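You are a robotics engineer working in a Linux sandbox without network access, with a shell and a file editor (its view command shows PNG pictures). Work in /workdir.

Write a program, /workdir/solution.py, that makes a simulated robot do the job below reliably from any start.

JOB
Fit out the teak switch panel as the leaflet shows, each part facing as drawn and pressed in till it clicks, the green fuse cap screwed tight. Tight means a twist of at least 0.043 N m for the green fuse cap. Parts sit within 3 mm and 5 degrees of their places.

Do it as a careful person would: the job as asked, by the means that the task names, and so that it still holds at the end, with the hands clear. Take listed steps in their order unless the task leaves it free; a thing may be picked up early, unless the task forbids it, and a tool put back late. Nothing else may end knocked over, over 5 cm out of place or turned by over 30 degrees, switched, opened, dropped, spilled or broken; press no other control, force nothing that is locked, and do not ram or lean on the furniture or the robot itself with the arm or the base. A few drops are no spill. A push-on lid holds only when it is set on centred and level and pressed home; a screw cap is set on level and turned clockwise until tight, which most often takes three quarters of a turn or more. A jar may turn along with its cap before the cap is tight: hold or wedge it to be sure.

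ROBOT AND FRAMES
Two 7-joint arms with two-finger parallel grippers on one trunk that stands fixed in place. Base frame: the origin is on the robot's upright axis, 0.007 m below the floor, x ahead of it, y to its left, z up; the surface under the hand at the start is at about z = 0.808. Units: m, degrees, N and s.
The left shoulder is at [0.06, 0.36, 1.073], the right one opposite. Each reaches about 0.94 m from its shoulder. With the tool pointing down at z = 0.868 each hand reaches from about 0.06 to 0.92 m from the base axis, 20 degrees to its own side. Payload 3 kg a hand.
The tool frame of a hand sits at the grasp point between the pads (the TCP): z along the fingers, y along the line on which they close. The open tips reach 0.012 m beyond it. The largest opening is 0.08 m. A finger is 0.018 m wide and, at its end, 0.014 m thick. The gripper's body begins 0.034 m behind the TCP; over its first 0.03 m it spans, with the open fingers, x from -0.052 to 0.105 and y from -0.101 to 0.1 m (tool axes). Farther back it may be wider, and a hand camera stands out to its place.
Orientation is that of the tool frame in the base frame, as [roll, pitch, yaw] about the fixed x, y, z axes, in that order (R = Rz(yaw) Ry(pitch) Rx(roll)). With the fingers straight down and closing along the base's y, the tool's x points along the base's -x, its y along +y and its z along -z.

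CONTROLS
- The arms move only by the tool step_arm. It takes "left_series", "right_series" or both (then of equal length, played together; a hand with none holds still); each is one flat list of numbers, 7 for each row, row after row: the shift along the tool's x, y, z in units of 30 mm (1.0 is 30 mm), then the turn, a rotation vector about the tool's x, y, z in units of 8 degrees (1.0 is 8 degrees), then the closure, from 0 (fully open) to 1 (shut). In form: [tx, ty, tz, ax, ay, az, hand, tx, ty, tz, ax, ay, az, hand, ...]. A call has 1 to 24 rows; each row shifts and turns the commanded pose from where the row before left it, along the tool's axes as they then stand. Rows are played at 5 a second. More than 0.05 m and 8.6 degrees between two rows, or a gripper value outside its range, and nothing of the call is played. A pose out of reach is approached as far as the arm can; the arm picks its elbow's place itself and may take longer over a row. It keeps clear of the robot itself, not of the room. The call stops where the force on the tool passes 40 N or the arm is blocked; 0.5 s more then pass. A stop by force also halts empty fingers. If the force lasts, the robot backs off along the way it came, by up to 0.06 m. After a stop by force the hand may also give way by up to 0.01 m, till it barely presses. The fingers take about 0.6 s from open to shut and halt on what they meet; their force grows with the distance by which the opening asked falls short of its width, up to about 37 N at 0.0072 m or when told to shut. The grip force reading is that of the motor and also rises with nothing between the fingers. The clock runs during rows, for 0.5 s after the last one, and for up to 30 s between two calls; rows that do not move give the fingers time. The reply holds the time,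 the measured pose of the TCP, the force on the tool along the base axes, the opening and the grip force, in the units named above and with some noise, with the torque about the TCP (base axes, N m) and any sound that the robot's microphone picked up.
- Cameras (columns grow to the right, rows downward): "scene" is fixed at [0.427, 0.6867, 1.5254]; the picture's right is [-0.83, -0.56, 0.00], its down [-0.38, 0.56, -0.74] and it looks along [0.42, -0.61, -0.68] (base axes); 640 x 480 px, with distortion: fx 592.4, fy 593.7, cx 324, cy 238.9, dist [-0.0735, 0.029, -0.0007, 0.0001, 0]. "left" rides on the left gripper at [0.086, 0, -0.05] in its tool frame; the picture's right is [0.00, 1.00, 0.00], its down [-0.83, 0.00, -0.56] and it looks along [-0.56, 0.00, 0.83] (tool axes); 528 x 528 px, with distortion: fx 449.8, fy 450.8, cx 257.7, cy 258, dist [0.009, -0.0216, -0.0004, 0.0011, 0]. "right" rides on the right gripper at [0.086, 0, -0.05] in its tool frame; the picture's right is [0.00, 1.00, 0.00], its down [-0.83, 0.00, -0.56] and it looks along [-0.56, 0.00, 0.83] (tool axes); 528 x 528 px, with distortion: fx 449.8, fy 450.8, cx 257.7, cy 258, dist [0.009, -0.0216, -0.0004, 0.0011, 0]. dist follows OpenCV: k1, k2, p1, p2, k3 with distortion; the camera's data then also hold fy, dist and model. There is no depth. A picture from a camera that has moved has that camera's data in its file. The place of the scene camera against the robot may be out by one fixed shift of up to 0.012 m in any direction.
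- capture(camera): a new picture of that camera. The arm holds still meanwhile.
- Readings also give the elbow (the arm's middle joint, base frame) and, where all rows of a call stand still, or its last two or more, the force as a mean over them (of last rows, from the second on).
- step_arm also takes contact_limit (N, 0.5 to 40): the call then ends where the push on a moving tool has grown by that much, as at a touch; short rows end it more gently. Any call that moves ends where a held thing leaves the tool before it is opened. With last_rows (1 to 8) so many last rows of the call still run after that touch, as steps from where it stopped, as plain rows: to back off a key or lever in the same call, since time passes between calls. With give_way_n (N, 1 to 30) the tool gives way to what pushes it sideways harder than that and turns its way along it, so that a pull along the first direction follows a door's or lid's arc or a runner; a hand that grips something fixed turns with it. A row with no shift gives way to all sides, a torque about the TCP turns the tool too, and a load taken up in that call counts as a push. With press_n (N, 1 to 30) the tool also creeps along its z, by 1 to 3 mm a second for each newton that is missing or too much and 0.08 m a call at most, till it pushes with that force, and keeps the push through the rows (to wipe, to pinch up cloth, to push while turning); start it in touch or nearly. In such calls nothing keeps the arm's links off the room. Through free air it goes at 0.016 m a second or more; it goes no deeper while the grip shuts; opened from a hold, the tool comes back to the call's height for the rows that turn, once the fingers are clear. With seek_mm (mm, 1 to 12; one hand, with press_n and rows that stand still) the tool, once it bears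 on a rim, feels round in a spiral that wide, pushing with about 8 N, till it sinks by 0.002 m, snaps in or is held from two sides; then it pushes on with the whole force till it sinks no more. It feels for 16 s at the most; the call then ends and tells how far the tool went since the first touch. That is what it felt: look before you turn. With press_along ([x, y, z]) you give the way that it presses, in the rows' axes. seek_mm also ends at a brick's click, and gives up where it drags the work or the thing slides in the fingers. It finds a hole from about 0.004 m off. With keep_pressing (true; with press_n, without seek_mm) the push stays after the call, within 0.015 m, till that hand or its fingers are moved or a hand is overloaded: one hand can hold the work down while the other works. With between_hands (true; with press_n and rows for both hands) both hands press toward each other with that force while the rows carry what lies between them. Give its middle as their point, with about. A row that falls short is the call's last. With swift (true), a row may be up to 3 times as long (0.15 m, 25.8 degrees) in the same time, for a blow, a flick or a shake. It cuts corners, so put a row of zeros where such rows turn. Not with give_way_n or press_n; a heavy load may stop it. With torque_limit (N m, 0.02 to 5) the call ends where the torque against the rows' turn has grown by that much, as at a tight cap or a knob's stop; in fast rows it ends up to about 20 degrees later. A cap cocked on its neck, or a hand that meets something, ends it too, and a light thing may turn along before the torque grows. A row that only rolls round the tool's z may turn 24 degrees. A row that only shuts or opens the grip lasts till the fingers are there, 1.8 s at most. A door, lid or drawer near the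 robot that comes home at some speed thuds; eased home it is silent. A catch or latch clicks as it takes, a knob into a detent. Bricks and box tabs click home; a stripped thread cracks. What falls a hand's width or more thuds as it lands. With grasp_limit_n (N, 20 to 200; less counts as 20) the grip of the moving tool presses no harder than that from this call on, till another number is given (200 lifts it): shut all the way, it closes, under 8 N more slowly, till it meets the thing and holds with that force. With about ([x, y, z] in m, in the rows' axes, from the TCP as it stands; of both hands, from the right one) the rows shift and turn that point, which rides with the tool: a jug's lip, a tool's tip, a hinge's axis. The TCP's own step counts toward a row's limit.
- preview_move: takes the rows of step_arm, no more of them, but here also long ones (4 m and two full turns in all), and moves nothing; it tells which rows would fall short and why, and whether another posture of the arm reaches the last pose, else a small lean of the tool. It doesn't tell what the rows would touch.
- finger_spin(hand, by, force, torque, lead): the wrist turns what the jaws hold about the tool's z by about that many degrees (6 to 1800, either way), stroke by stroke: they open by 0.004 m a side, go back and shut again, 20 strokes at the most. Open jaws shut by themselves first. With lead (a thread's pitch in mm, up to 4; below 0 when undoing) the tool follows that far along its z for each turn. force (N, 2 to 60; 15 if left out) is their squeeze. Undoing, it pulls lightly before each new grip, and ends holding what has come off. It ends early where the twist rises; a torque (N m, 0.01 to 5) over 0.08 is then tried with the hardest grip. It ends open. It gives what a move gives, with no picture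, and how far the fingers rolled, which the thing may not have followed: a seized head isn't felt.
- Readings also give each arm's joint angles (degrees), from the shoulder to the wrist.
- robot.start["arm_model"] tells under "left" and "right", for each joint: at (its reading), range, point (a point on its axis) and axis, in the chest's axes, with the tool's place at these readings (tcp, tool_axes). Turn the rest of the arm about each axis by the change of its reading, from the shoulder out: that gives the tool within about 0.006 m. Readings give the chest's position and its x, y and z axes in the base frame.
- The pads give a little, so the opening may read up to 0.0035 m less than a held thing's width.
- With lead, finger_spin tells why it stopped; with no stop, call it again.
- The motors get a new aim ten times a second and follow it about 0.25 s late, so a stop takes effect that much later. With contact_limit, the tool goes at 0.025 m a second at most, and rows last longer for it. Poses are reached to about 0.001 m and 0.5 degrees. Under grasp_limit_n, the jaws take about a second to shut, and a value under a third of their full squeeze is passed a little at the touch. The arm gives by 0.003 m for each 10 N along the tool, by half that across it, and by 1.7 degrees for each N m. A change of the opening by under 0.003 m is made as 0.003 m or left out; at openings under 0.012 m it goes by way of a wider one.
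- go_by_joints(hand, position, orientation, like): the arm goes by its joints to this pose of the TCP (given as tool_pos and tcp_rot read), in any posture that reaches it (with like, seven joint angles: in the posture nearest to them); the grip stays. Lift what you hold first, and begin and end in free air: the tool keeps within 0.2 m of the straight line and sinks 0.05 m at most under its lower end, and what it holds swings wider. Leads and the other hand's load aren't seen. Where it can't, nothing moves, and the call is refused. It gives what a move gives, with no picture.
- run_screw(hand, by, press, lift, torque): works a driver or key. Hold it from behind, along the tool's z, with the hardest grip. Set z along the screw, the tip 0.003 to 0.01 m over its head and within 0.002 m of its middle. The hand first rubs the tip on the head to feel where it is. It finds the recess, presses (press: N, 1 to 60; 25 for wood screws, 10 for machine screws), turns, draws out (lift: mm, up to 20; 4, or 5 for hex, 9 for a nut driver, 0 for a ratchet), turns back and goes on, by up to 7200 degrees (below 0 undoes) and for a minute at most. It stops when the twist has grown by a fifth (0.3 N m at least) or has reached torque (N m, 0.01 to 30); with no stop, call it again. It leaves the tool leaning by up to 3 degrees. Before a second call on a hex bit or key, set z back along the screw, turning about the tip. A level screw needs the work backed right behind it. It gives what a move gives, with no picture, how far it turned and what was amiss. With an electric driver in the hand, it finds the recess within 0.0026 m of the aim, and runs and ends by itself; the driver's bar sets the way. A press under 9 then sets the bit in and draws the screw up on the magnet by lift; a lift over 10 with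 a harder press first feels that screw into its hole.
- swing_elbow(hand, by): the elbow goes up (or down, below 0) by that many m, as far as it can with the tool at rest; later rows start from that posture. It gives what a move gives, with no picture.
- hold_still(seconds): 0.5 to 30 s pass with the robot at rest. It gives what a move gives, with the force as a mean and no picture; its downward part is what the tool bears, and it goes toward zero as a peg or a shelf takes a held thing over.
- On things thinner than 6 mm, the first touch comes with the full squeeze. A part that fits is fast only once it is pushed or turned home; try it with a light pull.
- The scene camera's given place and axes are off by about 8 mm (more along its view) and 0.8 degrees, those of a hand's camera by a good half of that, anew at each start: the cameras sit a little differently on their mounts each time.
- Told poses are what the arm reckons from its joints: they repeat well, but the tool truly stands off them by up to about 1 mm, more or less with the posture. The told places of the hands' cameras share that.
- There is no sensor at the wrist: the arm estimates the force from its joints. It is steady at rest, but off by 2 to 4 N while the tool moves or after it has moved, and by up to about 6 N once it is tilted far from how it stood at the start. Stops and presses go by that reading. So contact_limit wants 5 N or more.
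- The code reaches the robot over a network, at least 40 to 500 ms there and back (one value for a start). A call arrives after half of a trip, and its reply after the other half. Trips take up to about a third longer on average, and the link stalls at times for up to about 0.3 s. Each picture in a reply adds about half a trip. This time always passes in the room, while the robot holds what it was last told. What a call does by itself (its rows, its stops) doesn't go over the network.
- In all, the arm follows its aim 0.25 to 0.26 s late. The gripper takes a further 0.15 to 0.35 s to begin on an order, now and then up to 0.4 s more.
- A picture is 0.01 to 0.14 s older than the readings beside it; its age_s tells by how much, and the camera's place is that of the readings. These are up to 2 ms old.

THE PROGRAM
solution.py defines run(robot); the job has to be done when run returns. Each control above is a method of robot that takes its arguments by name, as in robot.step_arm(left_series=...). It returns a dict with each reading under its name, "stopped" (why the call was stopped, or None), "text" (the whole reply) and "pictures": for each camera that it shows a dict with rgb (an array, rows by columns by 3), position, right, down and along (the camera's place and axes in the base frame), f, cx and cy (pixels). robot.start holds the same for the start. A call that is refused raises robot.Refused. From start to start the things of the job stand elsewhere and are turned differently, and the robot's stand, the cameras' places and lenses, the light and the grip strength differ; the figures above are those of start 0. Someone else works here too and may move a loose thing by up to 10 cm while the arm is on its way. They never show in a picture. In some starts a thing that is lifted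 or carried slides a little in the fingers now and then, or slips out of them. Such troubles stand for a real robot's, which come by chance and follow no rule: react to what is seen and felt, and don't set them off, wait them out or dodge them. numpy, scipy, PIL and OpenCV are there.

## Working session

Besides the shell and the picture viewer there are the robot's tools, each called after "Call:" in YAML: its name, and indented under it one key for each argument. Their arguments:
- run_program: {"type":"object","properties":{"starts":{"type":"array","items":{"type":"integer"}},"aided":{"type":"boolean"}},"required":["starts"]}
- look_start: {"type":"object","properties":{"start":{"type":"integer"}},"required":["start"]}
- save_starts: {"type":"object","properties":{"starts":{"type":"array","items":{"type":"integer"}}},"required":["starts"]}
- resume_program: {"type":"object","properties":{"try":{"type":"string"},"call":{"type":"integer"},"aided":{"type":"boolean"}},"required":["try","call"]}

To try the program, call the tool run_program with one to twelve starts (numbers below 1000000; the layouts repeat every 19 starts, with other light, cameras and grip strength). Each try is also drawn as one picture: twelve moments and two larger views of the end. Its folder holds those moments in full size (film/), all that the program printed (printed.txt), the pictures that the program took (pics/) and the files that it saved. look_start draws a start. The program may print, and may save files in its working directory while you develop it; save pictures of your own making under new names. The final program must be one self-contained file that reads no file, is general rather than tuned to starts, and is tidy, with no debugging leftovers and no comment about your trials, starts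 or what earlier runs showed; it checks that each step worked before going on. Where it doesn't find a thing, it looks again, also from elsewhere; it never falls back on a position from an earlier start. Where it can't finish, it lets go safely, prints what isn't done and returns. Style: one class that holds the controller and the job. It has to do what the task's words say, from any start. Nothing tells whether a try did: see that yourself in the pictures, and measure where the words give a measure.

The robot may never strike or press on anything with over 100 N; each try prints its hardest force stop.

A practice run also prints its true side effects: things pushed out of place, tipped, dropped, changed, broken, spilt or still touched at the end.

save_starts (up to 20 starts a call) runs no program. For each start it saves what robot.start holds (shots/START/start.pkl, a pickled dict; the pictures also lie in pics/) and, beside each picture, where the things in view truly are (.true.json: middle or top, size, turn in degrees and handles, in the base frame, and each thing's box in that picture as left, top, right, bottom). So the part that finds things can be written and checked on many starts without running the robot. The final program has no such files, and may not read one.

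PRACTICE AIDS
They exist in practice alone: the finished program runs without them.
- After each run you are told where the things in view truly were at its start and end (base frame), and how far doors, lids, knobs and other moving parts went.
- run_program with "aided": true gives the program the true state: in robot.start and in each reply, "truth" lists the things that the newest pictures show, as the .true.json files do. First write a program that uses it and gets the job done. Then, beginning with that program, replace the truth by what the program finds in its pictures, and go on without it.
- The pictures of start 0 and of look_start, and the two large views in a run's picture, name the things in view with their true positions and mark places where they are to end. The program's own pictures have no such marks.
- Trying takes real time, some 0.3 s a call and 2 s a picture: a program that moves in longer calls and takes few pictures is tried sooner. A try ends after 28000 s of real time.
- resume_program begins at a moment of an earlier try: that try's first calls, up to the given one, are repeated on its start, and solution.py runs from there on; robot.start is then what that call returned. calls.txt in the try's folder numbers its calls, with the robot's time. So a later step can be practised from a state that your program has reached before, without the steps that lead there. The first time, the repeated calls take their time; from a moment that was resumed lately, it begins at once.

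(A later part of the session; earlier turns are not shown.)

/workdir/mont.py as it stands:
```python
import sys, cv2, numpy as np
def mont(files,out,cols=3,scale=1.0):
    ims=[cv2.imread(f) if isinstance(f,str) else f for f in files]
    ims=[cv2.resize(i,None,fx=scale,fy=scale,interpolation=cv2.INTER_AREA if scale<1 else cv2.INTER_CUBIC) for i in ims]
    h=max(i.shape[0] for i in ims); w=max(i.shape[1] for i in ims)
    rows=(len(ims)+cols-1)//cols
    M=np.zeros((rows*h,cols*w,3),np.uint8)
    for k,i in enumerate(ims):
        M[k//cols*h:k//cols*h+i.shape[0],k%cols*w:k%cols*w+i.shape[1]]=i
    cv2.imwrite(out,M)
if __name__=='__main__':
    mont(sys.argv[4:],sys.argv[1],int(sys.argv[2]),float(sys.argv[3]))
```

```bash
cd /workdir && cat src/g_planning.py src/h_job.py
```

```text
    # Planning.

    def free_spots(self):
        """Bare spots of the table, the roomiest first."""
        cells = relief_cells()
        free = (self.relief[0] < 3 * MM) & (inland(cells) > 0.02) & (cells[..., 0] < 0.14)
        room = cv2.distanceTransform(free.astype(np.uint8), cv2.DIST_L2, 5) * CELL
        merit = np.minimum(room, 0.05) + 0.1 * room - 0.03 * cells[..., 0] - (room < 0.02)
        for _ in range(9):
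            spot = cells.reshape(-1, 2)[merit.argmax()]
            merit[np.linalg.norm(cells - spot, axis=-1) < 0.07] -= 0.5
            yield spot

    def stations(self, part):
        """Poses in which a part can be set down for a new grip, and what each costs."""
        found = [(block.pose @ BLOCK_HOLES[part.name], 0) for block in self.loose
                 if block.name == "block" and part.name in BLOCK_HOLES]
        for spot in self.free_spots():
            fee = 2 * (part.name == "socket guard") + 45 * max(0.12 - inland(spot), 0)
            fee += distance(self.table @ shift(*spot), part.pose)
            for rest in rests(part.name):
                if rest[2, 2] < -0.1 or part.name in NARROW + WIDE and abs(rest[2, 0]) > 0.5:
                    continue
                if part.name == "fuse cap" and rest[2, 2] > 0.1:
                    continue
                span = 360 // TURNS_ALIKE[part.name] if rest[2, 2] > 0.999 else 360
                poses = np.array([shift(*spot) @ turn("z", yaw) @ rest for yaw in range(0, span, 30)])
                points = apply_each(poses, part.form.edge[::4]) * [1, 1, 0] + [0, 0, 14.5 * MM]
                costs = nearness(self.relief, points, (HIT, HIT, HIT, 1)) + HIT * (inland(points).min(1) < 0.015) + fee
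                found += [(self.table @ pose, cost) for pose, cost in zip(poses, costs) if cost < BARRED]
        return [pose for pose, _ in found], np.array([cost for _, cost in found])

    def holdings(self, part, pose, holds, nudges=NUDGES[0]):
        """For each arm and grasp, the cost and the tool pose of the best way to hold a part at a pose."""
        middle, corners = shift(*apply(pose, part.form.middle)), apply(pose, part.form.corners)
        ways = [(middle @ twist @ inverse(middle) @ pose @ alike, shift(y=aside), fee)
                for twist, aside, fee in nudges for alike in symmetries(part.name)]
        poses, asides, fees = map(np.array, zip(*ways))
        x, y, z = poses[:, 2, :3] @ holds[:, :3, :3].T
        way, hold = np.nonzero((z < -0.05) & (x > -0.85) & (abs(y) < (0.2 if part.name in ROUND else 0.5)))
        tools = poses[way] @ holds[hold] @ asides[way]
        openings = opening_for(tools, corners)
        costs = np.full((len(self.arms), *z.shape), np.inf)
        for cost, arm in zip(costs, self.arms):
            near = np.flatnonzero((openings < OPEN + 3 * MM)
                                  & (np.linalg.norm(tools[:, :3, 3] - arm.shoulder, axis=1) < REACH))
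            for first in range(0, len(near), 2000):
                k = near[first:first + 2000]
                cost[way[k], hold[k]] = self.effort(arm, tools[k], openings[k]) + self.qualms(arm, tools[k])
        costs += fees[:, None] + 2 * (1 + z) ** 4
        best = costs.argmin(1)
        return costs.min(1), poses[best] @ holds @ asides[best]

    def plan(self, part, seat, holder=None, direct=True):
        """The cheapest way to bring a part to its seat, with new grips on the way where they help.

        The result tells how the part is to be picked up, and where it is to go first.
        """
        self.map_out(part)
        holds, widths, faults = grasps(part.name)
        if holder:
            holds, widths, faults = np.r_[holds, [part.grasp]], np.r_[widths, part.width], np.r_[faults, HIT]
        elif part.name in ROUND:
            part.pose = part.pose @ turn("z", heading(part.pose[2]))
        picks, tools = self.holdings(part, part.pose, holds)
        picks += faults
        if holder:
            picks[:] = np.inf
            picks[int(holder is self.arms[1]), -1] = 0
        slant = between(-holds[:, :3, 2], UP)
        sight = between(unit(holds[:, :3, :3] @ self.arms[0].mount[:3, 3]), UP)
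        places = [self.panel.pose @ seat.place @ shift(z=seat.loose)]
        last = self.holdings(part, places[0], holds)[0] + (slant / 45) ** 2 + ((sight - 60) / 10).clip(0) ** 2
        options = last[None]
        if (picks + options).min() > 4.5 or not direct:
            for nudges, enough in zip(NUDGES[1:], (1, BARRED)):
                if not holder and picks.min() > enough:
                    picks, tools = self.holdings(part, part.pose, holds, nudges)
                    picks += 1.5 * faults
            useful = (faults < 1.3) | (picks.min(0) < picks.min() + 1.5) | np.isfinite(last).any(0) & (slant > 25)
            stations, fees = self.stations(part)
            places += stations
            there = np.full((len(stations), *last.shape), np.inf, np.float32)
            for costs, station in zip(there, stations):
                costs[:, useful] = self.holdings(part, station, holds[useful])[0]
            for _ in range(3):
                onward = (there + faults + options.min(0)).min((1, 2))
                options = np.r_[last[None], there + (onward + fees + 3)[:, None, None]]
        totals = picks + options
        totals[0] += 0 if direct else HIT
        place, arm, hold = np.unravel_index(totals.argmin(), totals.shape)
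        tool = self.holdings(part, places[place], holds[[hold]])[1][arm, 0]
        return Record(cost=totals.min(), part=part, arm=self.arms[arm], pick=tools[arm, hold],
                      grasp=holds[hold], width=widths[hold],
                      place=shift(z=-seat.loose * (place == 0)) @ tool @ inverse(holds[hold]), final=place == 0)

    # Handling parts.

    def hover(self, arm, tool, target):
        """Takes a picture of a thing from a little above and behind a tool pose."""
        poses = np.array([shift(z=up * MM) @ tool @ shift(z=-back * MM)
                          for up in (20, 35, 50, 70, 100) for back in (10, 25, 40, 55, 75)])
        seen = apply_each(np.linalg.inv(poses @ arm.mount), apply(target.pose, [target.form.middle]))[:, 0]
        self.map_out()
        return self.look_from(arm, poses, 20 * (seen[:, 1] / seen[:, 2]) ** 2 + 30 * seen[:, 2])

    def straddle(self, arm, part, tool):
        """Lowers the fingers round a part, as narrow and as far to one side as its neighbours ask for."""
        width = opening_for(tool, apply(part.pose, part.form.corners))
        asides, savings = np.array([(0, 0), (0, 2), (0, 4), (-1, 2), (1, 2), (-1, 3.5), (1, 3.5)]).T * MM
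        tools, openings = np.array([tool @ shift(y=y) for y in asides]), np.minimum(width - savings, OPEN)
        gaps = np.full(len(tools), 4 * MM)
        for form, pose in self.things(part):
            points = apply_each(inverse(pose) @ tools, finger_points(openings))
            gaps = np.min([gaps, *(depth(hull, points).min(1) for hull in form.hulls)], axis=0)
        best = np.argmax(gaps - 0.5 * (abs(asides) + savings / 2))
        arm.opening = openings[best]
        self.follow(arm, straight(arm.aim, shift(z=0.028) @ tools[best], 0.015))
        if self.ease(arm, tools[best], 3 * MM) > 4 * MM:
            raise RuntimeError(f"the fingers met something over the {part.name}")

    def pick(self, plan):
        """Picks a part up, unless a close look shows that a new plan is needed."""
        arm, part = plan.arm, plan.part
        name, planned = part.name, part.pose
        self.review(self.hover(arm, plan.pick, part), part)
        if part.name != name or distance(part.pose, planned) > 3 * MM or angle(part.pose, planned) > 8:
            return False
        tool = part.pose @ inverse(planned) @ plan.pick
        self.straddle(arm, part, tool)
        self.set_grip(arm, 0)
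        width = self.reply[arm.name + "_opening"]
        if width < plan.width / 2:
            raise RuntimeError(f"the fingers missed the {name}")
        error = departure(self.tool(arm), tool, tool) * [1, 0, 1, 0, 1, 0] * UNITS
        part.grasp, part.width, part.picked, arm.held = plan.grasp @ nudge(error), width + MM, tool, part
        self.loose = [other for other in self.loose if other is not part]
        self.sounds = ""
        if self.on_panel(part) and self.ease(arm, shift(z=0.02) @ tool, 2 * MM) > 3 * MM:
            self.ease(arm, tool, 2 * MM)
            self.release(arm)
            self.balks = 0
            raise RuntimeError(f"the {name} does not come out of the panel")
        self.lift(arm, tool[2, 3] + 0.03 - arm.aim[2, 3])
        self.check_hold(arm, self.look(arm))
        return True

    def release(self, arm):
        part = arm.held
        part.pose = self.tool(arm) @ inverse(part.grasp)
        arm.aim = self.tool(arm)
        self.set_grip(arm, opening_for(part.grasp, part.form.corners))
        arm.held = None
        self.loose.append(part)
        self.lift(arm, 0.04)

    def carry(self, arm, direct):
        """Takes the held part to its seat, or to a place for a new grip."""
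        part, misses = arm.held, 0
        for _ in range(7):
            seat = self.seat_for(part)
            plan = self.plan(part, seat, arm, direct and misses < 3 and seat is SEATS[len(self.fitted)])
            if plan.cost >= HIT:
                break
            host, entry = self.host_of(plan, seat)
            on_host = host and inverse(host.pose) @ plan.place
            if not self.try_travel(arm, shift(z=entry + 0.016) @ plan.place @ part.grasp):
                continue
            view = self.look(arm)
            if not self.check_hold(arm, view) or part.name != seat.name:
                continue
            if host is None:
                self.check_neighbours(view, part)
                return self.put_down(arm, plan.place)
            if self.insert(arm, self.sight(view, host, part) @ on_host, entry, misses):
                return self.release(arm)
            misses += 1
        raise RuntimeError(f"the {part.name} does not go to its place in this grip")

    def host_of(self, plan, seat):
        """What the part is to be stuck into, if anything, and how deep."""
        if plan.final:
            return self.panel, seat.entry
        if plan.place[2, 3] - self.table[2, 3] > 0.012 and plan.part.name in BLOCK_HOLES and plan.place[2, 2] > 0.99:
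            return next(part for part in self.loose if part.name == "block"), seat.entry
        return None, 0

    def put_down(self, arm, place):
        if self.ease(arm, place @ arm.held.grasp, 2 * MM) > 4 * MM:
            raise RuntimeError(f"something lies where the {arm.held.name} was to be set down")
        self.release(arm)

    def insert(self, arm, place, entry, misses):
        """Feeds the held part in, as deep as the hand has room; tells whether it went in."""
        def entered():
            return rim[2, 3] - self.tool(arm)[2, 3] > min(depth - 1.5 * MM, 0.3 * entry + 1.5 * MM)

        part = arm.held
        rim = shift(z=entry) @ place @ part.grasp
        depths = np.arange(4 * MM, entry, MM / 2)
        costs = self.effort(arm, np.array([shift(z=-depth) @ rim for depth in depths]),
                            np.full(len(depths), opening_for(part.grasp, part.form.corners)))
        depth = depths[costs < costs[0] + 3].max(initial=depths[0])
        self.ease(arm, shift(z=4 * MM) @ rim, 3 * MM)
        if self.tool(arm)[2, 3] - rim[2, 3] < 6 * MM:
            self.steer(arm, shift(z=4 * MM) @ rim)
            self.ease(arm, shift(z=-4 * MM - depth) @ arm.aim, MM)
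            if misses and not entered():
                self.play(arm, [arm.aim] * 3, press_n=8, seek_mm=3, press_along=list(-arm.aim[2, :3]))
                arm.aim = self.tool(arm)
        if entered():
            return True
        self.lift(arm, 0.012)
        return False

    def come_over(self, seat, part, tips, opening):
        """Brings a hand over a part in its seat and checks the part; gives the arm and the best tool pose."""
        place = self.panel.pose @ seat.place
        self.map_out(part)
        costs = [self.effort(arm, shift(z=seat.loose) @ place @ tips, np.full(len(tips), opening))
                 + [angle(arm.aim, place @ tip) / 100 + 8 * (1 + tip[2, 2]) for tip in tips]
                 + 2 * distance(arm.aim, place) + self.qualms(arm, place @ tips) for arm in self.arms]
        arm, tip = np.unravel_index(np.argmin(costs), np.shape(costs))
        arm, tip = self.arms[arm], tips[tip]
        view = self.hover(arm, shift(z=part.pose[2, 3] - place[2, 3]) @ place @ tip, part)
        place = self.sight(view, self.panel) @ seat.place
        self.check_seated(view, part, place, seat.entry)
        arm.opening = opening
        return arm, place @ tip, part.pose[2, 3] - place[2, 3]

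    def press(self, seat, part):
        """Presses a part home with the fingertips."""
        opening, height = (v * MM for v in PRESS_SPOTS.get(part.name, (0, part.form.high[2] / MM)))
        tips = np.array([shift(z=height + 4 * MM) @ turn("z", yaw) @ DOWN @ turn("y", pitch)
                         @ shift(5 * MM * np.sign(pitch), 0, -8 * MM)
                         for yaw in range(90, 450, 180 if part.name in ("cover frame", "bell push") else 15)
                         for pitch in range(-30, 31, 10)])
        arm, tool, proud = self.come_over(seat, part, shift(z=0.01) @ tips, opening)
        self.follow(arm, straight(arm.aim, shift(z=proud) @ tool, 0.01))
        self.ease(arm, shift(z=-0.014) @ tool, 1.5 * MM)
        for _ in range(14):
            force = np.array(self.reply[arm.name + "_force"])
            if "snap" in self.sounds or force[2] > 35:
                break
            self.play(arm, [shift(*(force - [0, 0, 42]) / [6, 6, 9] * MM) @ arm.aim] * 2)
        self.lift(arm, 0.04)
        if "snap" not in self.sounds:
            self.balks += 1
            raise RuntimeError(f"the {part.name} did not click")

    def screw(self, seat, part):
        """Turns the cap till the twist stops it, and makes sure with a new grip."""
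        tips = np.array([shift(z=18 * MM) @ lean(tilt, toward) @ turn("z", yaw) @ DOWN for yaw in range(0, 360, 15)
                         for tilt, toward in [(0, 0), *itertools.product((2, 4, 6), range(-30, 31, 30))]])
        arm, tool, proud = self.come_over(seat, part, tips, 30 * MM)
        self.follow(arm, straight(arm.aim, shift(z=0.02) @ tool, 0.01))
        self.steer(arm, shift(z=proud) @ tool)
        rolled = []
        while len(rolled) < 5 and self.ask("finger_spin", arm, by=720, force=15, torque=TWIST, lead=1.5):
            rolled.append(self.reply["fingers rolled"])
            if "rose to the torque" in self.reply["text"] and len(rolled) > 1 and rolled[-1] < 20:
                self.set_grip(arm, 30 * MM)
                self.lift(arm, 0.03)
                if self.come_over(seat, part, tips, 30 * MM)[2] < MM:
                    return
                break
        self.balks += 1
        raise RuntimeError("the fuse cap did not screw down tight")

    # The job.

    def seat_for(self, part):
        return next(seat for seat in SEATS[len(self.fitted):] if seat.name == part.name)

    def on_panel(self, part):
        return (abs(apply(inverse(self.panel.pose) @ part.pose, part.form.middle)[:2]) < PANEL.high[:2]).all()

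    def stands_in(self, seat, part):
        off = inverse(self.panel.pose @ seat.place) @ part.pose
        return (part.name == seat.name and np.linalg.norm(off[:2, 3]) < 4 * MM and off[2, 3] < seat.entry - 2 * MM
                and min(angle(off, alike) for alike in symmetries(part.name)) < 11)

    def choose(self, seat):
        """The plan for the part to be taken next: one that has strayed onto the panel, or else the handiest."""
        parts = [part for part in self.loose if self.on_panel(part) and part.name != "block"]
        parts = parts or [part for part in self.loose if part.name == seat.name]
        best = Record(cost=HIT)
        for part in sorted(parts, key=lambda part: part.pose[0, 3] - part.pose[2, 2]):
            if best.cost > 8:
                plan = self.plan(part, self.seat_for(part), direct=part.name == seat.name and self.balks < 2)
                best = min(best, plan, key=lambda plan: plan.cost)
        if best.cost >= HIT:
            raise RuntimeError(f"no {seat.name} can be taken hold of" if parts else f"no {seat.name} is in sight")
        return best

    def bring(self, seat):
        """Brings a part into a seat, loosely. One that has twice not gone home is taken out for a fresh start."""
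        for _ in range(9):
            for part in self.loose:
                if self.stands_in(seat, part) and self.balks < 2:
                    return part
            plan = self.choose(seat)
            if self.pick(plan):
                direct, self.balks = self.balks < 2, 0
                self.carry(plan.arm, direct)
        raise RuntimeError(f"the {seat.name} does not come to lie well")

    def free_hands(self):
        """Lifts the hands clear, and sets down what they still hold."""
        for arm in self.arms:
            part, arm.held, arm.aim = arm.held, None, self.tool(arm)
            if part is None and arm.opening == 0:
                self.set_grip(arm, self.reply[arm.name + "_opening"] + PLAY)
            self.lift(arm, max(self.table[2, 3] + 0.115 - arm.aim[2, 3], 0))
            self.set_grip(arm, arm.opening)
            if part and self.reply[arm.name + "_opening"] > 2 * MM:
                arm.held = part
                self.set_aside(arm)

    def set_aside(self, arm):
        """Sets the held part down by feel on a bare spot, if it can be done, the way up that it was found."""
        part = arm.held
        self.map_out()
        reach = apply(inverse(part.grasp), part.form.edge[::4])
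        poses = np.array([shift(*apply(self.table, [*spot, 0.025])) @ turn("z", yaw) @ rigid(facing[:3, :3], [0, 0, 0])
                          for facing in (part.picked, DOWN) for spot in self.free_spots() for yaw in range(0, 360, 20)])
        shadow = apply_each(inverse(self.table) @ poses, reach) * [1, 1, 0] + [0, 0, 14.5 * MM]
        costs = self.effort(arm, poses, np.full(len(poses), part.width + 2 * PLAY)) + np.linspace(0, 8, len(poses))
        costs += nearness(self.relief, shadow, (HIT, HIT, BARRED, 2)) + BARRED * (inland(shadow).min(1) < 0.02)
        for _ in range(4):
            pose = poses[np.argmin(costs + 2 * self.qualms(arm, poses))]
            if self.try_travel(arm, shift(z=0.09) @ pose):
                if self.ease(arm, shift(z=-0.015) @ pose, 3 * MM) < 0.04:
                    self.set_grip(arm, part.width + 2 * PLAY)
                    arm.held = None
                    return self.lift(arm, 0.09)
                self.lift(arm, 0.03)
            arm.mishaps.append(pose)
        raise RuntimeError(f"there is no room to set the {part.name} down")

    def fill(self, seat):
        """Fits a part in a seat. After any trouble it takes stock of the table and goes on from there."""
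        self.sounds, self.balks = "", 0
        for attempt in range(ATTEMPTS):
            try:
                if attempt or not self.loose:
                    self.free_hands()
                    self.survey()
                part = self.bring(seat)
                (self.screw if seat.name == "fuse cap" else self.press)(seat, part)
            except (RuntimeError, self.robot.Refused) as trouble:
                print(f"Trouble: {trouble}.")
                for arm in self.arms:
                    if distance(arm.aim, arm.home) > 0.02:
                        arm.mishaps.append(arm.aim)
            else:
                part.pose = self.panel.pose @ seat.place
                self.loose = [other for other in self.loose if other is not part]
                self.fitted.append(part)
                for arm in self.arms:
                    arm.mishaps.clear()
                return
        raise RuntimeError(f"the {seat.name} could not be fitted")

    def get_ready(self):
        self.find_panel()
        poses = [self.calibrate(arm) for arm in self.arms]
        self.set_room(poses[0] @ nudge(departure(*poses[::-1], poses[0]) * UNITS / 2))

    def withdraw(self):
        """Lets go of what is held, and takes both hands clear of the work."""
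        for arm in self.arms:
            if arm.held:
                self.ease(arm, shift(z=self.table[2, 3] - arm.aim[2, 3]) @ arm.aim, 3 * MM)
                self.release(arm)
        for arm in self.arms:
            self.go_home(arm)

    def work(self):
        try:
            if self.panel is None:
                self.get_ready()
            for seat in SEATS[len(self.fitted):]:
                self.fill(seat)
        except (RuntimeError, self.robot.Refused) as trouble:
            print(f"Stopping: {trouble}.")
        for step in (self.free_hands, self.withdraw) if self.panel else ():
            try:
                step()
            except (RuntimeError, self.robot.Refused) as trouble:
                print(f"Trouble: {trouble}.")
        left = self.wanted()[:-1]
        print(f"Not fitted: {', '.join(left)}." if left else "All parts have clicked home and the fuse cap is tight.")


def run(robot):
    PanelFitter(robot).work()
```

```bash
cd /workdir && cat devtail.py build.py why.sh ed.py dev.py | head -330; ls *.py
```

```text
# ---------------------------------------------------------------- development only
import re, pickle, time, traceback, os
np.set_printoptions(precision=1, suppress=True, linewidth=200)
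_L = open('log.txt', 'w'); _S = Record(calls=0, depth=0, pics=0)
def log(*a):
    print(' ' * _S.depth + ' '.join(str(x) for x in a), file=_L, flush=True)
def _tl(T): return '%.0f%s' % (between(T[:3, 2], -UP), 'v' if T[2, 0] < -.1 else '')
def _mm(J, T): return (apply(inverse(J.table), T[:3, 3]) / MM).round(1)
class _Robot:
    def __init__(s, r): s.r = r; s.start = s.last = r.start; s.Refused = r.Refused
    def __getattr__(s, k):
        def f(**kw):
            _S.calls += 1
            try: r = getattr(s.r, k)(**kw)
            except s.Refused as e: log('#%d' % _S.calls, k, 'REFUSED', str(e)[:150]); raise
            h = 'left' if 'left_series' in kw or kw.get('hand') == 'left' else 'right'
            if r.get('truth'): _S.truth = r['truth']
            if k == 'preview_move' and 'short' in r['text']: log('#%d' % _S.calls, r['text'][:30], '...', r['text'][-150:])
            if k in ('swing_elbow', 'go_by_joints'): log('#%d' % _S.calls, k, h[0], np.round(s.last[h + '_joint angles']), np.round(r[h + '_joint angles']), 'moved %.1f' % (np.linalg.norm(np.subtract(r[h + '_tool_pos'], s.last[h + '_tool_pos'])) / MM), r['stopped'] or '')
            if 'left_force' in r: s.last = r
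            if k not in ('capture', 'preview_move', 'swing_elbow', 'go_by_joints'):
                extra = [l for l in r['text'].split('\n') if l and not l.startswith(('left', 'right', 'chest', 'clock', 'stops so'))]
                opt = {a: b for a, b in kw.items() if 'series' not in a and a != 'press_along'}
                F = np.array(r[h + '_force'])
                if opt or r['stopped'] or np.linalg.norm(F) > 7 or any('heard' in l for l in extra):
                    log('#%d' % _S.calls, k if k != 'step_arm' else '', h[0], 'CL' if list(opt) == ['contact_limit'] else opt or '', np.array(r[h + '_tool_pos']) / MM, 'F', F, 'op %.1f' % (r[h + '_opening'] / MM), re.sub(r'stopped in row (\d+) \(\w+ hand\): the force on the tool changed by as much.*got', r'TOUCH\1', ' '.join(extra))[:400])
            return r
        return f
def _overlay(view, things, name):
    im = cv2.resize((255 * (np.clip(view.rgb[..., ::-1], 0, 255) / 255) ** .8).astype(np.uint8), None, fx=1.5, fy=1.5, interpolation=cv2.INTER_CUBIC)
    for form, pose, others in things:
        for a in (visible_edges(form, pose, view, others)[2] + .5) * 1.5 - .5:
            cv2.circle(im, tuple((a * 16).round().astype(int)), 10, (255, 0, 255), -1, cv2.LINE_AA, 4)
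    cv2.imwrite('o%04d_%s.jpg' % (_S.calls, name), im[::-1, ::-1])
def _wrap(name, before=None, after=None):
    inner = getattr(PanelFitter, name)
    def outer(J, *a, **k):
        memo = before(J, *a) if before else None
        _S.depth += 1
        try:
            r = inner(J, *a, **k)
        except RuntimeError as e:
            _S.depth -= 1
            if not hasattr(e, 'told'): e.told = 1; log('!!', name, '#%d' % _S.calls, e, *(['\n joints', J.reply['left_joint angles'], J.reply['right_joint angles']] if 'arm' in str(e) else [])); print('!!', name, '#%d' % _S.calls, str(e)[:70])
            raise
        _S.depth -= 1
        if after: after(J, r, memo, *a)
        return r
    setattr(PanelFitter, name, outer)
_fit = fit
def fit(*a, **k):
    _S.fit = _fit(*a, **k); return _S.fit
def _state(J):
    slim = lambda p: {k: v for k, v in vars(p).items() if k not in ('views', 'form')}
    return dict(panel=J.panel and J.panel.pose, table=J.table, loose=[slim(p) for p in J.loose], fitted=[slim(p) for p in J.fitted],
                arms=[dict(vars(a), held=a.held and slim(a.held)) for a in J.arms])
def _restore(J, st):
    fat = lambda d: Record(**d, form=SHAPES[d['name']])
    J.loose = [fat(d) for d in st['loose']]; J.fitted = [fat(d) for d in st['fitted']]
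    J.arms = [Record(**dict(a, held=a['held'] and fat(a['held']))) for a in st['arms']]
    J.set_room(st['table'] @ shift(z=PANEL_HEIGHT) if 'table' in st else st['panel']); J.panel.pose = st['panel']; J.map_out()
def _looked(J, v, m, arm):
    d = {k: x for k, x in vars(v).items() if k not in ('rgb', 'tones', 'fingers')}
    pickle.dump(dict(view=d, opening=J.reply[arm.name + '_opening'], hand=arm.name, state=_state(J), jpg=cv2.imencode('.jpg', v.rgb.round().astype(np.uint8), [1, 97])[1], truth=getattr(_S, 'truth', None)), open('v%04d.pkl' % _S.calls, 'wb'))
_wrap('look', None, _looked)
def _fill(J, seat):
    log('== seat', len(J.fitted), seat.name, '#%d' % _S.calls, 'cpu %.0f' % time.process_time())
    pickle.dump(dict(_state(J), call=_S.calls), open('s%02d.pkl' % len(J.fitted), 'wb'))
_wrap('fill', _fill)
_wrap('survey', lambda J: [(p.name, p.pose) for p in J.loose], lambda J, r, m, *a: log('survey: missing', dict(J.amiss()), '; '.join('%s %.0f,%.0f,%.0f up%.1f r%.2f' % (p.name[:8], *_mm(J, p.pose), p.pose[2, 2], rating(p)) for p in J.loose if rating(p) < 1.55 or m and not any(n == p.name and distance(q, p.pose) < .004 for n, q in m)), '#%d cpu %.0f' % (_S.calls, time.process_time())))
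_wrap('pick', lambda J, p: log('pick', '#%d' % _S.calls, p.arm.name, p.part.name, _mm(J, p.part.pose), 'cost %.1f w %.0f/%.0f' % (p.cost, p.width / MM, opening_for(p.pick, apply(p.part.pose, p.part.form.corners)) / MM), _tl(p.pick), '>', _tl(p.place @ p.grasp), 'final' if p.final else _mm(J, p.place), 'tcp', p.grasp[:3, 3] / MM))
def _err(p):
    T = [t for t in getattr(_S, 'truth', []) if p.name.split()[-1] in t['name']]
    if not T: return ''
    c = apply(p.pose, p.form.middle); t = min(T, key=lambda t: np.linalg.norm(c - t['centre']))
    e = (c - t['centre']) / MM; d = between(p.pose[:3, 2], UP) - t.get('tilt', 0)
    return 'ERR %s tilt %.0f' % (e, d) if np.linalg.norm(e) > 2.3 or abs(d) > 2.5 else ''
def _rev(J, r, m, view, part):
    log('review', '#%d' % _S.calls, part.name, departure(part.pose, m, shift(*m[:3, 3])), 'sup %.2f col %.2f' % ((s := examine(part.name, part.pose, [view], J.things(part), [.3] * 6, [1])).support, s.colour), _err(part))
    _overlay(view, [(part.form, part.pose, J.things(part))], 'review')
_wrap('review', lambda J, v, p: p.pose, _rev)
def _hold(J, r, m, arm, view, *a):
    p = arm.held
    log('hold' if r else 'SLID', '#%d' % _S.calls, departure(inverse(p.grasp), inverse(m), np.eye(4)), 'sup %.2f' % p.support, 'op %.1f' % (J.reply[arm.name + '_opening'] / MM), _err(p))
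    _overlay(view, [(p.form, p.pose, [])], 'hold')
_wrap('check_hold', lambda J, arm, *a: arm.held.grasp, _hold)
def _sight(J, r, m, view, host, *c):
    log('sight', getattr(host, 'name', 'panel'), departure(r, host.pose, host.pose).round(2).tolist(), 'sup %.2f n %d' % (_S.fit.support, _S.fit.seen))
    _overlay(view, [(assembly(len(J.fitted)) if host is J.panel else host.form, r, J.things(host, *J.fitted) + [(p.form, p.pose) for p in c])] + [(p.form, p.pose, []) for p in c], 'sight')
_wrap('sight', None, _sight)
def _seated(J, r, m, view, part, place, *a):
    log('seated', '#%d' % _S.calls, departure(r.pose, place, place), 'sup %.2f col %.2f' % (r.support, r.colour))
    _overlay(view, [(part.form, part.pose, J.things(part))], 'seated')
_wrap('check_seated', None, _seated)
_wrap('steer', None, lambda J, r, m, arm, goal, *a: log('steer', '#%d' % _S.calls, goal[:3, 3] / MM, departure(J.tool(arm), goal, shift(*goal[:3, 3])).round(2).tolist()))
_wrap('put_down', lambda J, arm, place: log('put', '#%d' % _S.calls, _mm(J, place), 'up %.1f' % place[2, 2], _tl(place @ arm.held.grasp)))
_wrap('insert', lambda J, arm, place, *a: log('insert', '#%d' % _S.calls, _tl(place @ arm.held.grasp)), lambda J, r, *a: r or log('MISS'))
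_wrap('press', lambda J, *a: log('press', '#%d' % _S.calls))
for _n in ('carry', 'bring', 'free_hands', 'screw', 'set_aside', 'withdraw'): _wrap(_n)
_print = print
def print(*a, **k):
    if not str(a[0]).startswith('Trouble'): _print(*a, **k)
def run(robot):
    robot = _Robot(robot)
    if RESUME:
        st = pickle.loads(RESUME); _S.calls = st['call']
        PanelFitter.new_arm = lambda *a: None
        J = PanelFitter(robot); _restore(J, st)
    else:
        J = PanelFitter(robot)
    try:
        (globals().get('experiment') or PanelFitter.work)(J)
    except RuntimeError as e:
        print('ended:', str(e)[:50])
    except Exception:
        print(traceback.format_exc()[-700:])
    pickle.dump(dict(_state(J), call=_S.calls), open('s99.pkl', 'wb'))
    print('fitted', len(J.fitted), 'calls', _S.calls, 'cpu %.0f' % time.process_time())
"""build.py [final | RUN SEAT [experiment.py]]"""
import glob,sys
s=''.join(open(f).read() for f in sorted(glob.glob('/workdir/src/*.py')))
a=sys.argv[1:]
if a!=['final']:
    s+=open('/workdir/devtail.py').read()
    s+='RESUME = %r\n'%(open(glob.glob(f'/workdir/runs/{a[0]}/**/s{int(a[1]):02d}.pkl',recursive=True)[0],'rb').read() if len(a)>1 else None)
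    if len(a) in (1,3): s+=open(a[-1]).read()
    if len(a)>1:
        import pickle; print('resume at call',pickle.load(open(glob.glob(f'/workdir/runs/{a[0]}/**/s{int(a[1]):02d}.pkl',recursive=True)[0],'rb'))['call'])
import os; os.chdir('/tmp'); exec(compile(s,'solution.py','exec'),{}); open('/workdir/solution.py','w').write(s)
#!/bin/bash
# why.sh RUN [lines before] [max errors]
grep -v "^ *#.* CL .*op [0-9.]* $" runs/$1/log.txt | cut -c1-150 | grep -m ${3:-9} -B${2:-5} '!!'
def sub(f,a,b):
    f='/workdir/'+f; s=open(f).read(); assert s.count(a)==1,(f,a,s.count(a)); open(f,'w').write(s.replace(a,b))
def redef(f,name,text):
    """replace a def (top level or method) by text"""
    import re
    f='/workdir/'+f; s=open(f).read()
    m=re.search(r'^( *)def %s\(.*?(?=\n+^(?:\1)?\S|\n*\Z)'%name,s,re.S|re.M); assert m,(f,name)
    open(f,'w').write(s[:m.start()]+text.strip('\n')+s[m.end():])
import glob,pickle,time,json,sys
_src=''.join(open(f).read() for f in sorted(glob.glob('/workdir/src/*.py'))); open('/tmp/all.py','w').write(_src); exec(compile(_src,'/tmp/all.py','exec'))
from mont import mont
np.set_printoptions(precision=3,suppress=True,linewidth=170)
def draw(view,things,im=None,others=(),s=1):
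    if im is None: im=cv2.resize((255*(np.clip(view.rgb[...,::-1],0,255)/255)**.8).astype(np.uint8),None,fx=s,fy=s,interpolation=cv2.INTER_CUBIC)
    for form,pose in things:
        i,p,px,n=visible_edges(form,pose,view,others)
        for a in (px+.5)*s-.5: cv2.circle(im,tuple((a*16).round().astype(int)),8,(255,0,255),-1,cv2.LINE_AA,4)
    return im
def flip(im): return im[::-1,::-1].copy()
def campose(c):
    U,_,V=np.linalg.svd(np.array([c['right'],c['down'],c['along']]).T)
    return rigid(U@V,c['position'])
def mkview(c,mount):
    return Record(tones=None,close=False,hand=c['hand'],tool=c['T'],pose=c['T']@mount,rgb=cv2.GaussianBlur(c['rgb'].astype(np.float32),(0,0),.7),fx=c['f'],fy=c['fy'],cx=c['cx'],cy=c['cy'],dist=c['dist'],fingers=[(FINGER,c['T']@turn('z',a)@shift(y=c['opening']/2)) for a in (0,180)])
NAMES={'pilot lamp module':'pilot lamp','fuse holder module':'fuse holder','white switch module':'switch','fan regulator module':'regulator','red main switch module':'main switch','grey blank module':'blank','socket module':'socket','blue bell push module':'bell push','blue cover frame':'cover frame','green fuse cap':'fuse cap','black regulator knob':'knob','yellow socket guard':'socket guard'}
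def truepose(t):
    n=NAMES[t['name']]
    return n,shift(*t['centre'])@turn('z',t['yaw']+90)@turn('x',-t.get('tilt',0))@shift(*-SHAPES[n].middle)
def load(n):
    S=pickle.load(open(f'/workdir/sur/{n}.pkl','rb')); cal=pickle.load(open('/workdir/cal.pkl','rb'))[n]
    V=[mkview(c,cal[c['hand']][0]) for c in S]
    tr={(t['name'],tuple(t['centre'])):t for c in S for t in c['truth'] or []}
    return V,cal,list(tr.values())
def crop(v,things,c,half=60,s=3,text='',others=()):
    px,ins=project(v,np.array(c)[None]); u,w=px[0].round().astype(int)
    im=draw(v,things,s=s,others=others); im=cv2.copyMakeBorder(im,*[half*s]*4,cv2.BORDER_CONSTANT)
    im=flip(im[w*s:(w+2*half)*s,u*s:(u+2*half)*s])
    cv2.putText(im,text,(3,14),0,.5,(0,255,255),1); return im
def sees(v,c,m=45):
    px,ins=project(v,np.array(c)[None]); return ins[0] and (px[0]>m).all() and px[0,0]<528-m and px[0,1]<380
def ortho(V,P,z,xr=(-.22,.36),yr=(-.5,.5),step=.0016):
    g=ground_grid(P@shift(z=z),xr,yr,step); st=[]
    for v in V:
        px,ins=project(v,g); ins&=~((px[...,1]>370)&(abs(px[...,0]-264)>130))
        c=sample(v.rgb,px); c[~ins]=np.nan; st.append(c)
    import warnings; warnings.simplefilter('ignore')
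    im=np.nan_to_num(np.nanmedian(st,0))[...,::-1].astype(np.uint8)
    for x in np.arange(-.2,.36,.1): im[int((x-xr[0])/step),::4]=(0,255,0)
    for y in np.arange(-.4,.41,.1): im[::4,int((y-yr[0])/step)]=(0,255,0)
    return flip(im)
def ray(v,u,w):
    d=cv2.undistortPoints(np.array([[[u,w]]],float),np.array([[v.fx,0,v.cx],[0,v.fy,v.cy],[0,0,1]]),np.array(v.dist,float))[0,0]
    return v.pose[:3,:3]@np.r_[d,1]
def tune(make,dims,cases,steps=(1,.5,.25),freedom=(2,2,2,1,1,2)):
    dims=list(dims)
    def sc(d,keep=False):
        f=make(*d); r=[fit(f,c[0],c[1],list(freedom),c[2],reaches=(1.2,)) for c in cases]
        if keep:
            for c,x in zip(cases,r): c[0]=x.pose
        return np.mean([x.support for x in r])
    for st in steps:
        best=sc(dims,True)
        for i in range(len(dims)):
            for sg in (1,-1):
                while 1:
                    d=list(dims); d[i]+=sg*st; s=sc(d)
                    if s<=best: break
                    best,dims=s,d
        print(np.round(dims,2),round(best,3))
    return dims
def room(P):
    G=P@shift(z=-PANEL_HEIGHT)
    return G,[(PANEL,P),(LEAFLET,G@shift(.132,0,.005)@turn('y',-70))]
def tone(v,G,fixed):
    g=ground_grid(G,(-.135,.26),(-.385,.385),.005).reshape(-1,3)
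    px,ins=project(v,g); ins[ins]=~hidden(g[ins]+[0,0,.001],v.pose[:3,3],fixed+v.fingers)
    v.tones=tones_of(v.rgb)-cream_of(v.rgb,px[ins])[0]; v.tones[(v.rgb.max(-1) > 248) & (v.rgb.min(-1) > 200), 1:] = PAINTS['white'][1:3]
def reload(run,call):
    """J, arm, view of a saved look"""
    d=pickle.load(open(f'/workdir/runs/{run}/v{call:04d}.pkl','rb')); st=d['state']
    J=PanelFitter.__new__(PanelFitter); J.seats=list(seats()); J.sounds=''; J.chance=np.random.default_rng(0); J.balks=0
    fat=lambda x: Record(**x,views=[],form=SHAPES[x['name']])
    J.loose=[fat(x) for x in st['loose']]; J.fitted=[fat(x) for x in st['fitted']]
    J.arms=[Record(**dict(a,held=a['held'] and fat(a['held']))) for a in st['arms']]
    J.panel=None
    if st['panel'] is not None: J.set_room(st['table'] @ shift(z=PANEL_HEIGHT) if 'table' in st else st['panel']); J.panel.pose = st['panel']; J.map_out()
    arm=[a for a in J.arms if a.name==d['hand']][0]; v=d['view']
    if not hasattr(arm,'creams'):
        for f in sorted(glob.glob(f'/workdir/runs/{run}/v*.pkl'))[11:23]:
            e=pickle.load(open(f,'rb'))
            if e['hand']==arm.name: arm.creams=getattr(arm,'creams',[])+[a['light'] for a in e['state']['arms'] if a['name']==arm.name]
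    C=v['tool']@arm.told_mount
    pic=dict(rgb=cv2.imdecode(d['jpg'],1),position=C[:3,3],right=C[:3,0],down=C[:3,1],along=C[:3,2],f=v['fx'],fy=v['fy'],cx=v['cx'],cy=v['cy'],dist=v['dist'])
    J.robot=Record(capture=lambda camera:{'text':'','pictures':{camera:pic}}); J.reply={arm.name+'_opening':d['opening']}
    g=cv2.GaussianBlur; cv2.GaussianBlur=lambda a,*k:a
    try: view=J.look(arm)
    finally: cv2.GaussianBlur=g
    return J,arm,view
def paints_seen(form,pose,view,others=()):
    pts,nor=apply(pose,form.dot),form.dot_normal@pose[:3,:3].T; eye=view.pose[:3,3]
    px,ins=project(view,pts); idx=np.flatnonzero(ins&((unit(eye-pts)*nor).sum(1)>.15)); idx=idx[~hidden(pts[idx],eye,[(form,pose),*view.fingers,*others])]
    if not len(idx): return
    t=sample(view.tones,px[idx]); m=shaded(form.dot_paint,nor)[idx]
    key=np.c_[form.dot_paint[idx],(nor[idx]*2).round()]
    for k in np.unique(key,axis=0):
        g=(key==k).all(1)
        if g.sum()>2: print('   ',list(PAINTS)[int(k[0])],k[1:],g.sum(),np.median(t[g],0).round(2),m[g][0][:3].round(2),evidence(t[g],m[g]).mean().round(2))
ba.py
base.py
build.py
dev.py
devtail.py
ed.py
exp1.py
exp2.py
exp3.py
exp4.py
meas.py
mont.py
show.py
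solution.py
t_cal.py
t_cap.py
t_clear.py
t_col.py
t_crop.py
t_det.py
t_far.py
t_fit.py
t_furn.py
t_hold.py
t_hold2.py
t_hunt.py
t_map.py
t_miss.py
t_ov.py
t_plan.py
t_rev.py
t_tone.py
t_view.py
t_why.py
t_x.py
x_again.py
x_drop.py
x_screw.py
x_see.py
x_short.py
x_touch.py
```

```bash
cd /workdir && for r in 11 14 15; do echo == $r; grep -n "Trouble\|Stopping\|Not fitted" runs/024_start$r/log.txt | head -30; done
```

```text
== 11
== 14
== 15
```

```bash
cd /workdir && ./why.sh 024_start11 6 5; cat t_view.py t_clear.py t_hunt.py t_plan.py
```

```text
  #135  r  [788.   29.8 879.5] F [-1.7 -1.4 15.4] op 0.0 
  #136  r  [788.   29.8 879.5] F [-3.9 -2.4 20. ] op 0.0 
  #137  r  [787.9  29.7 879.3] F [-2.2 -1.9 22.3] op 0.0 
  #138  r  [787.7  29.6 873.7] F [-0.1  0.3 17.4] op 0.0 heard: snap
== seat 1 fuse holder #139 cpu 54
  pick #139 right fuse holder [ -50.1 -165.6   21.7] cost 1.5 w 45/54 20 > 20 final tcp [ 0.   6.3 12.7]
   !! review #143 the fuse holder is no longer where it was
--
  #222  r  [789.5   9.4 877.7] F [-1.1 -0.4 12.3] op 0.0 
  #223  r  [789.5   9.5 876.5] F [-2.  -1.2 14.6] op 0.0 
  #224  r  [789.5   9.5 876.4] F [-4.9 -1.3 19.4] op 0.0 
  #225  r  [788.9   8.9 871.2] F [-1.5 -0.2 16.5] op 0.0 heard: snap
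== seat 2 switch #226 cpu 92
  pick #226 right switch [ -90.8 -247.6   11. ] cost 2.7 w 45/54 54v > 30 final tcp [ 0.  -5.1  7.3]
  !! pick #230 the right arm does not get to where it has to look 
--
  sight panel [0.11, -0.24, 0.23, 0.04, -0.12, -0.04] sup 0.27 n 1569
  seated #877 [ 0.3 -0.4  1.  -0.   0.4  0.2] sup 0.84 col 0.88
  #880  l  [702.1 -49.8 869.9] F [-3.4  1.6 14.2] op 50.1 
  #881  l  [702.1 -49.9 869.8] F [-5.5  3.1 19.1] op 50.1 
  #882  l  [701.4 -49.5 868.8] F [-3.8  2.6 20.5] op 49.9 heard: snap
== seat 15 socket guard #883 cpu 339
 !! bring #883 no socket guard can be taken hold of
 survey: missing {}  #926 cpu 350
 !! bring #926 no socket guard can be taken hold of
  #946 swing_elbow r [ 35.  22. -33. 105.  14.  50.  58.] [ 17.  19. -13. 105.   4.  49.  64.] moved 0.5 
  #967 swing_elbow l [ 44.  32. -39.  92.  22.  61.  53.] [ 37.  29. -30.  92.  15.  59.  57.] moved 0.1 
 survey: missing {}  #971 cpu 360
 !! bring #971 no socket guard can be taken hold of
"""t_view.py run:call ...  -> /tmp/a.png with everything the program believed"""
from dev import *
ims=[]
for a in sys.argv[1:]:
    run,call=a.split(':'); run=run.replace('_','_start') if 'start' not in run else run
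    J,arm,v=reload(run,int(call))
    th=J.things(J.leaflet)+([(arm.held.form,v.tool@inverse(arm.held.grasp))] if arm.held else [])
    im=draw(v,[])
    for t in th: draw(v,[t],im,[o for o in th if o is not t])
    im=flip(im); cv2.putText(im,a,(3,20),0,.6,(0,255,255),2); ims.append(im)
mont(ims,'/tmp/a.png',min(4,len(ims)),.8 if len(ims)>3 else 1)
"""t_clear.py run call: what is nearest to the hand at the planned pick"""
from dev import *
J,arm,v=reload(sys.argv[1],int(sys.argv[2])); seat=SEATS[len(J.fitted)]
plan=J.choose(seat); T=plan.pick; print(plan.cost,plan.arm.name,T[:3,3]/MM,(inverse(J.table)@T).round(3))
st=posture(arm,T[None]); print(st.leeway.T)
op=opening_for(T,apply(plan.part.pose,plan.part.form.corners))
for nm,P in (('finger',finger_points(np.array([op]))[0]),('body',BODY_POINTS),('wrist',apply(inverse(T),np.vstack([st.wrist+k*st.hinge+BALL_POINTS for k in (-.05,0,.05)])))):
    W=apply(T,P); r=[(W[:,2].min()-J.table[2,3],'table',P[W[:,2].argmin()])]
    for t in [J.panel,J.leaflet,*J.loose,*J.fitted]:
        if t is plan.part: continue
        d=np.min([depth(h,apply(inverse(t.pose),W)) for h in t.form.hulls],0); r.append((d.min(),getattr(t,'name','leaflet'),P[d.argmin()]))
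    print(nm,[(round(a/MM,1),b,(c/MM).round().tolist()) for a,b,c in sorted(r,key=lambda x:x[0])[:2]])
"""t_hunt.py run:call_of_survey_end[:nviews] ... redo a survey's gather offline"""
from dev import *
def go(a):
    run,c,*n=a.split(':'); run=run.replace('_','_start'); C=[k for k in (int(f[-8:-4]) for f in sorted(glob.glob(f'runs/{run}/v*.pkl'))) if k<=int(c)]
    n=int(n[0]) if n else 12; C=C[-n:] if n>0 else C[-24:-12]
    J=reload(run,C[0])[0]; V=[reload(run,k)[2] for k in C]; old=list(J.loose); t=time.time()
    J.follow_panel(V); J.gather(V)
    new=[p for p in J.loose if rating(p)<1.5 or not any(q.name==p.name and distance(q.pose,p.pose)<.004 for q in old)]
    return '%s %s %.0fs '%(a,dict(J.amiss()),time.time()-t)+'; '.join('%s %s up%.1f r%.2f'%(p.name,(apply(inverse(J.table),p.pose[:3,3])/MM).round(),p.pose[2,2],rating(p)) for p in new)
if __name__=='__main__':
    from multiprocessing import Pool
    cv2.setNumThreads(1); print('\n'.join(Pool(2).map(go,sys.argv[1:],1)))
from dev import *
F=pickle.load(open('found2.pkl','rb')); R=pickle.load(open('refined.pkl','rb')); CAL=pickle.load(open('cal.pkl','rb'))
def mkjob(n):
    J=PanelFitter(Record(start=pickle.load(open(f'shots/{n}/start.pkl','rb'))))
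    J.set_room(CAL[n]['right'][1])
    J.loose=[Record(name=k,form=SHAPES[k],pose=p) for k,p in F[n]]
    return J
def tl(T): return '%.0f%s'%(between(T[:3,2],np.array([0,0,-1])),'v' if T[2,0]<-.1 else '')
def go(n):
    J=mkjob(n); t=time.time(); o=[]
    for seat in SEATS:
        C=[p for p in J.loose if p.name==seat.name]
        if not C: o.append('NO '+seat.name); continue
        goal=J.panel.pose@seat.place
        C.sort(key=lambda p:p.pose[0,3]); r=None
        for p in C:
            q=J.plan(p,seat)
            if r is None or q.cost<r.cost: r=q
            if r.cost<8: break
        p=r.part; p0=p.pose; s=f'{seat.name[:6]} {r.cost:.0f}'+('!!!' if r.cost>14 else '')
        for k in range(4):
            if r.cost>100: break
            s+=f' {r.arm.name[0]}{r.width*1000:.0f}/{opening_for(r.pick,apply(p.pose,p.form.corners))*1000:.0f}:{tl(r.pick)}>{tl(r.place@r.grasp)}'
            if r.final: break
            p.pose=r.place; r=J.plan(p,seat)
        if len(sys.argv)>1 or '!!!' in s: o.append(s+(' at %s'%(apply(inverse(J.table),p0[:3,3])[:2]*1000).round() if '!!!' in s else ''))
        J.loose=[x for x in J.loose if x is not p]; p.pose=goal; J.fitted.append(p)
    return f'{n} {time.time()-t:.0f}s: '+' | '.join(o)
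if __name__=='__main__':
    from multiprocessing import Pool
    cv2.setNumThreads(1); ns=list(map(int,sys.argv[1:])) or range(19)
    print('\n'.join(Pool(2).map(go,ns,1)))
```

```bash
cd /workdir && ls runs/024_start11/ | grep "^v" | sed -n '1,30p' | tr '\n' ' '; ls runs/024_start11/ | grep "^v" | awk -F'[v.]' '$2>880 && $2<930' | tr '\n' ' '; python t_view.py 024_11:886 024_11:910 2>&1 | tail -2
```

```text
v0004.pkl v0007.pkl v0010.pkl v0013.pkl v0016.pkl v0020.pkl v0026.pkl v0029.pkl v0032.pkl v0035.pkl v0039.pkl v0046.pkl v0049.pkl v0052.pkl v0055.pkl v0058.pkl v0061.pkl v0066.pkl v0069.pkl v0072.pkl v0075.pkl v0078.pkl v0081.pkl v0085.pkl v0090.pkl v0094.pkl v0102.pkl v0107.pkl v0112.pkl v0129.pkl v0890.pkl v0893.pkl v0896.pkl v0899.pkl v0902.pkl v0905.pkl v0911.pkl v0914.pkl v0917.pkl v0920.pkl v0923.pkl v0926.pkl                   ~~~~^^^^^^^^^^^^^^^^^^^^^^^^^^^^^^^^^^^^^^^^^^^^^
FileNotFoundError: [Errno 2] No such file or directory: '/workdir/runs/024_start11/v0886.pkl'
```

```bash
cd /workdir && python t_view.py 024_11:911 024_11:914 024_11:920 024_11:923 2>&1 | tail -2
```

```text
(no output)
```

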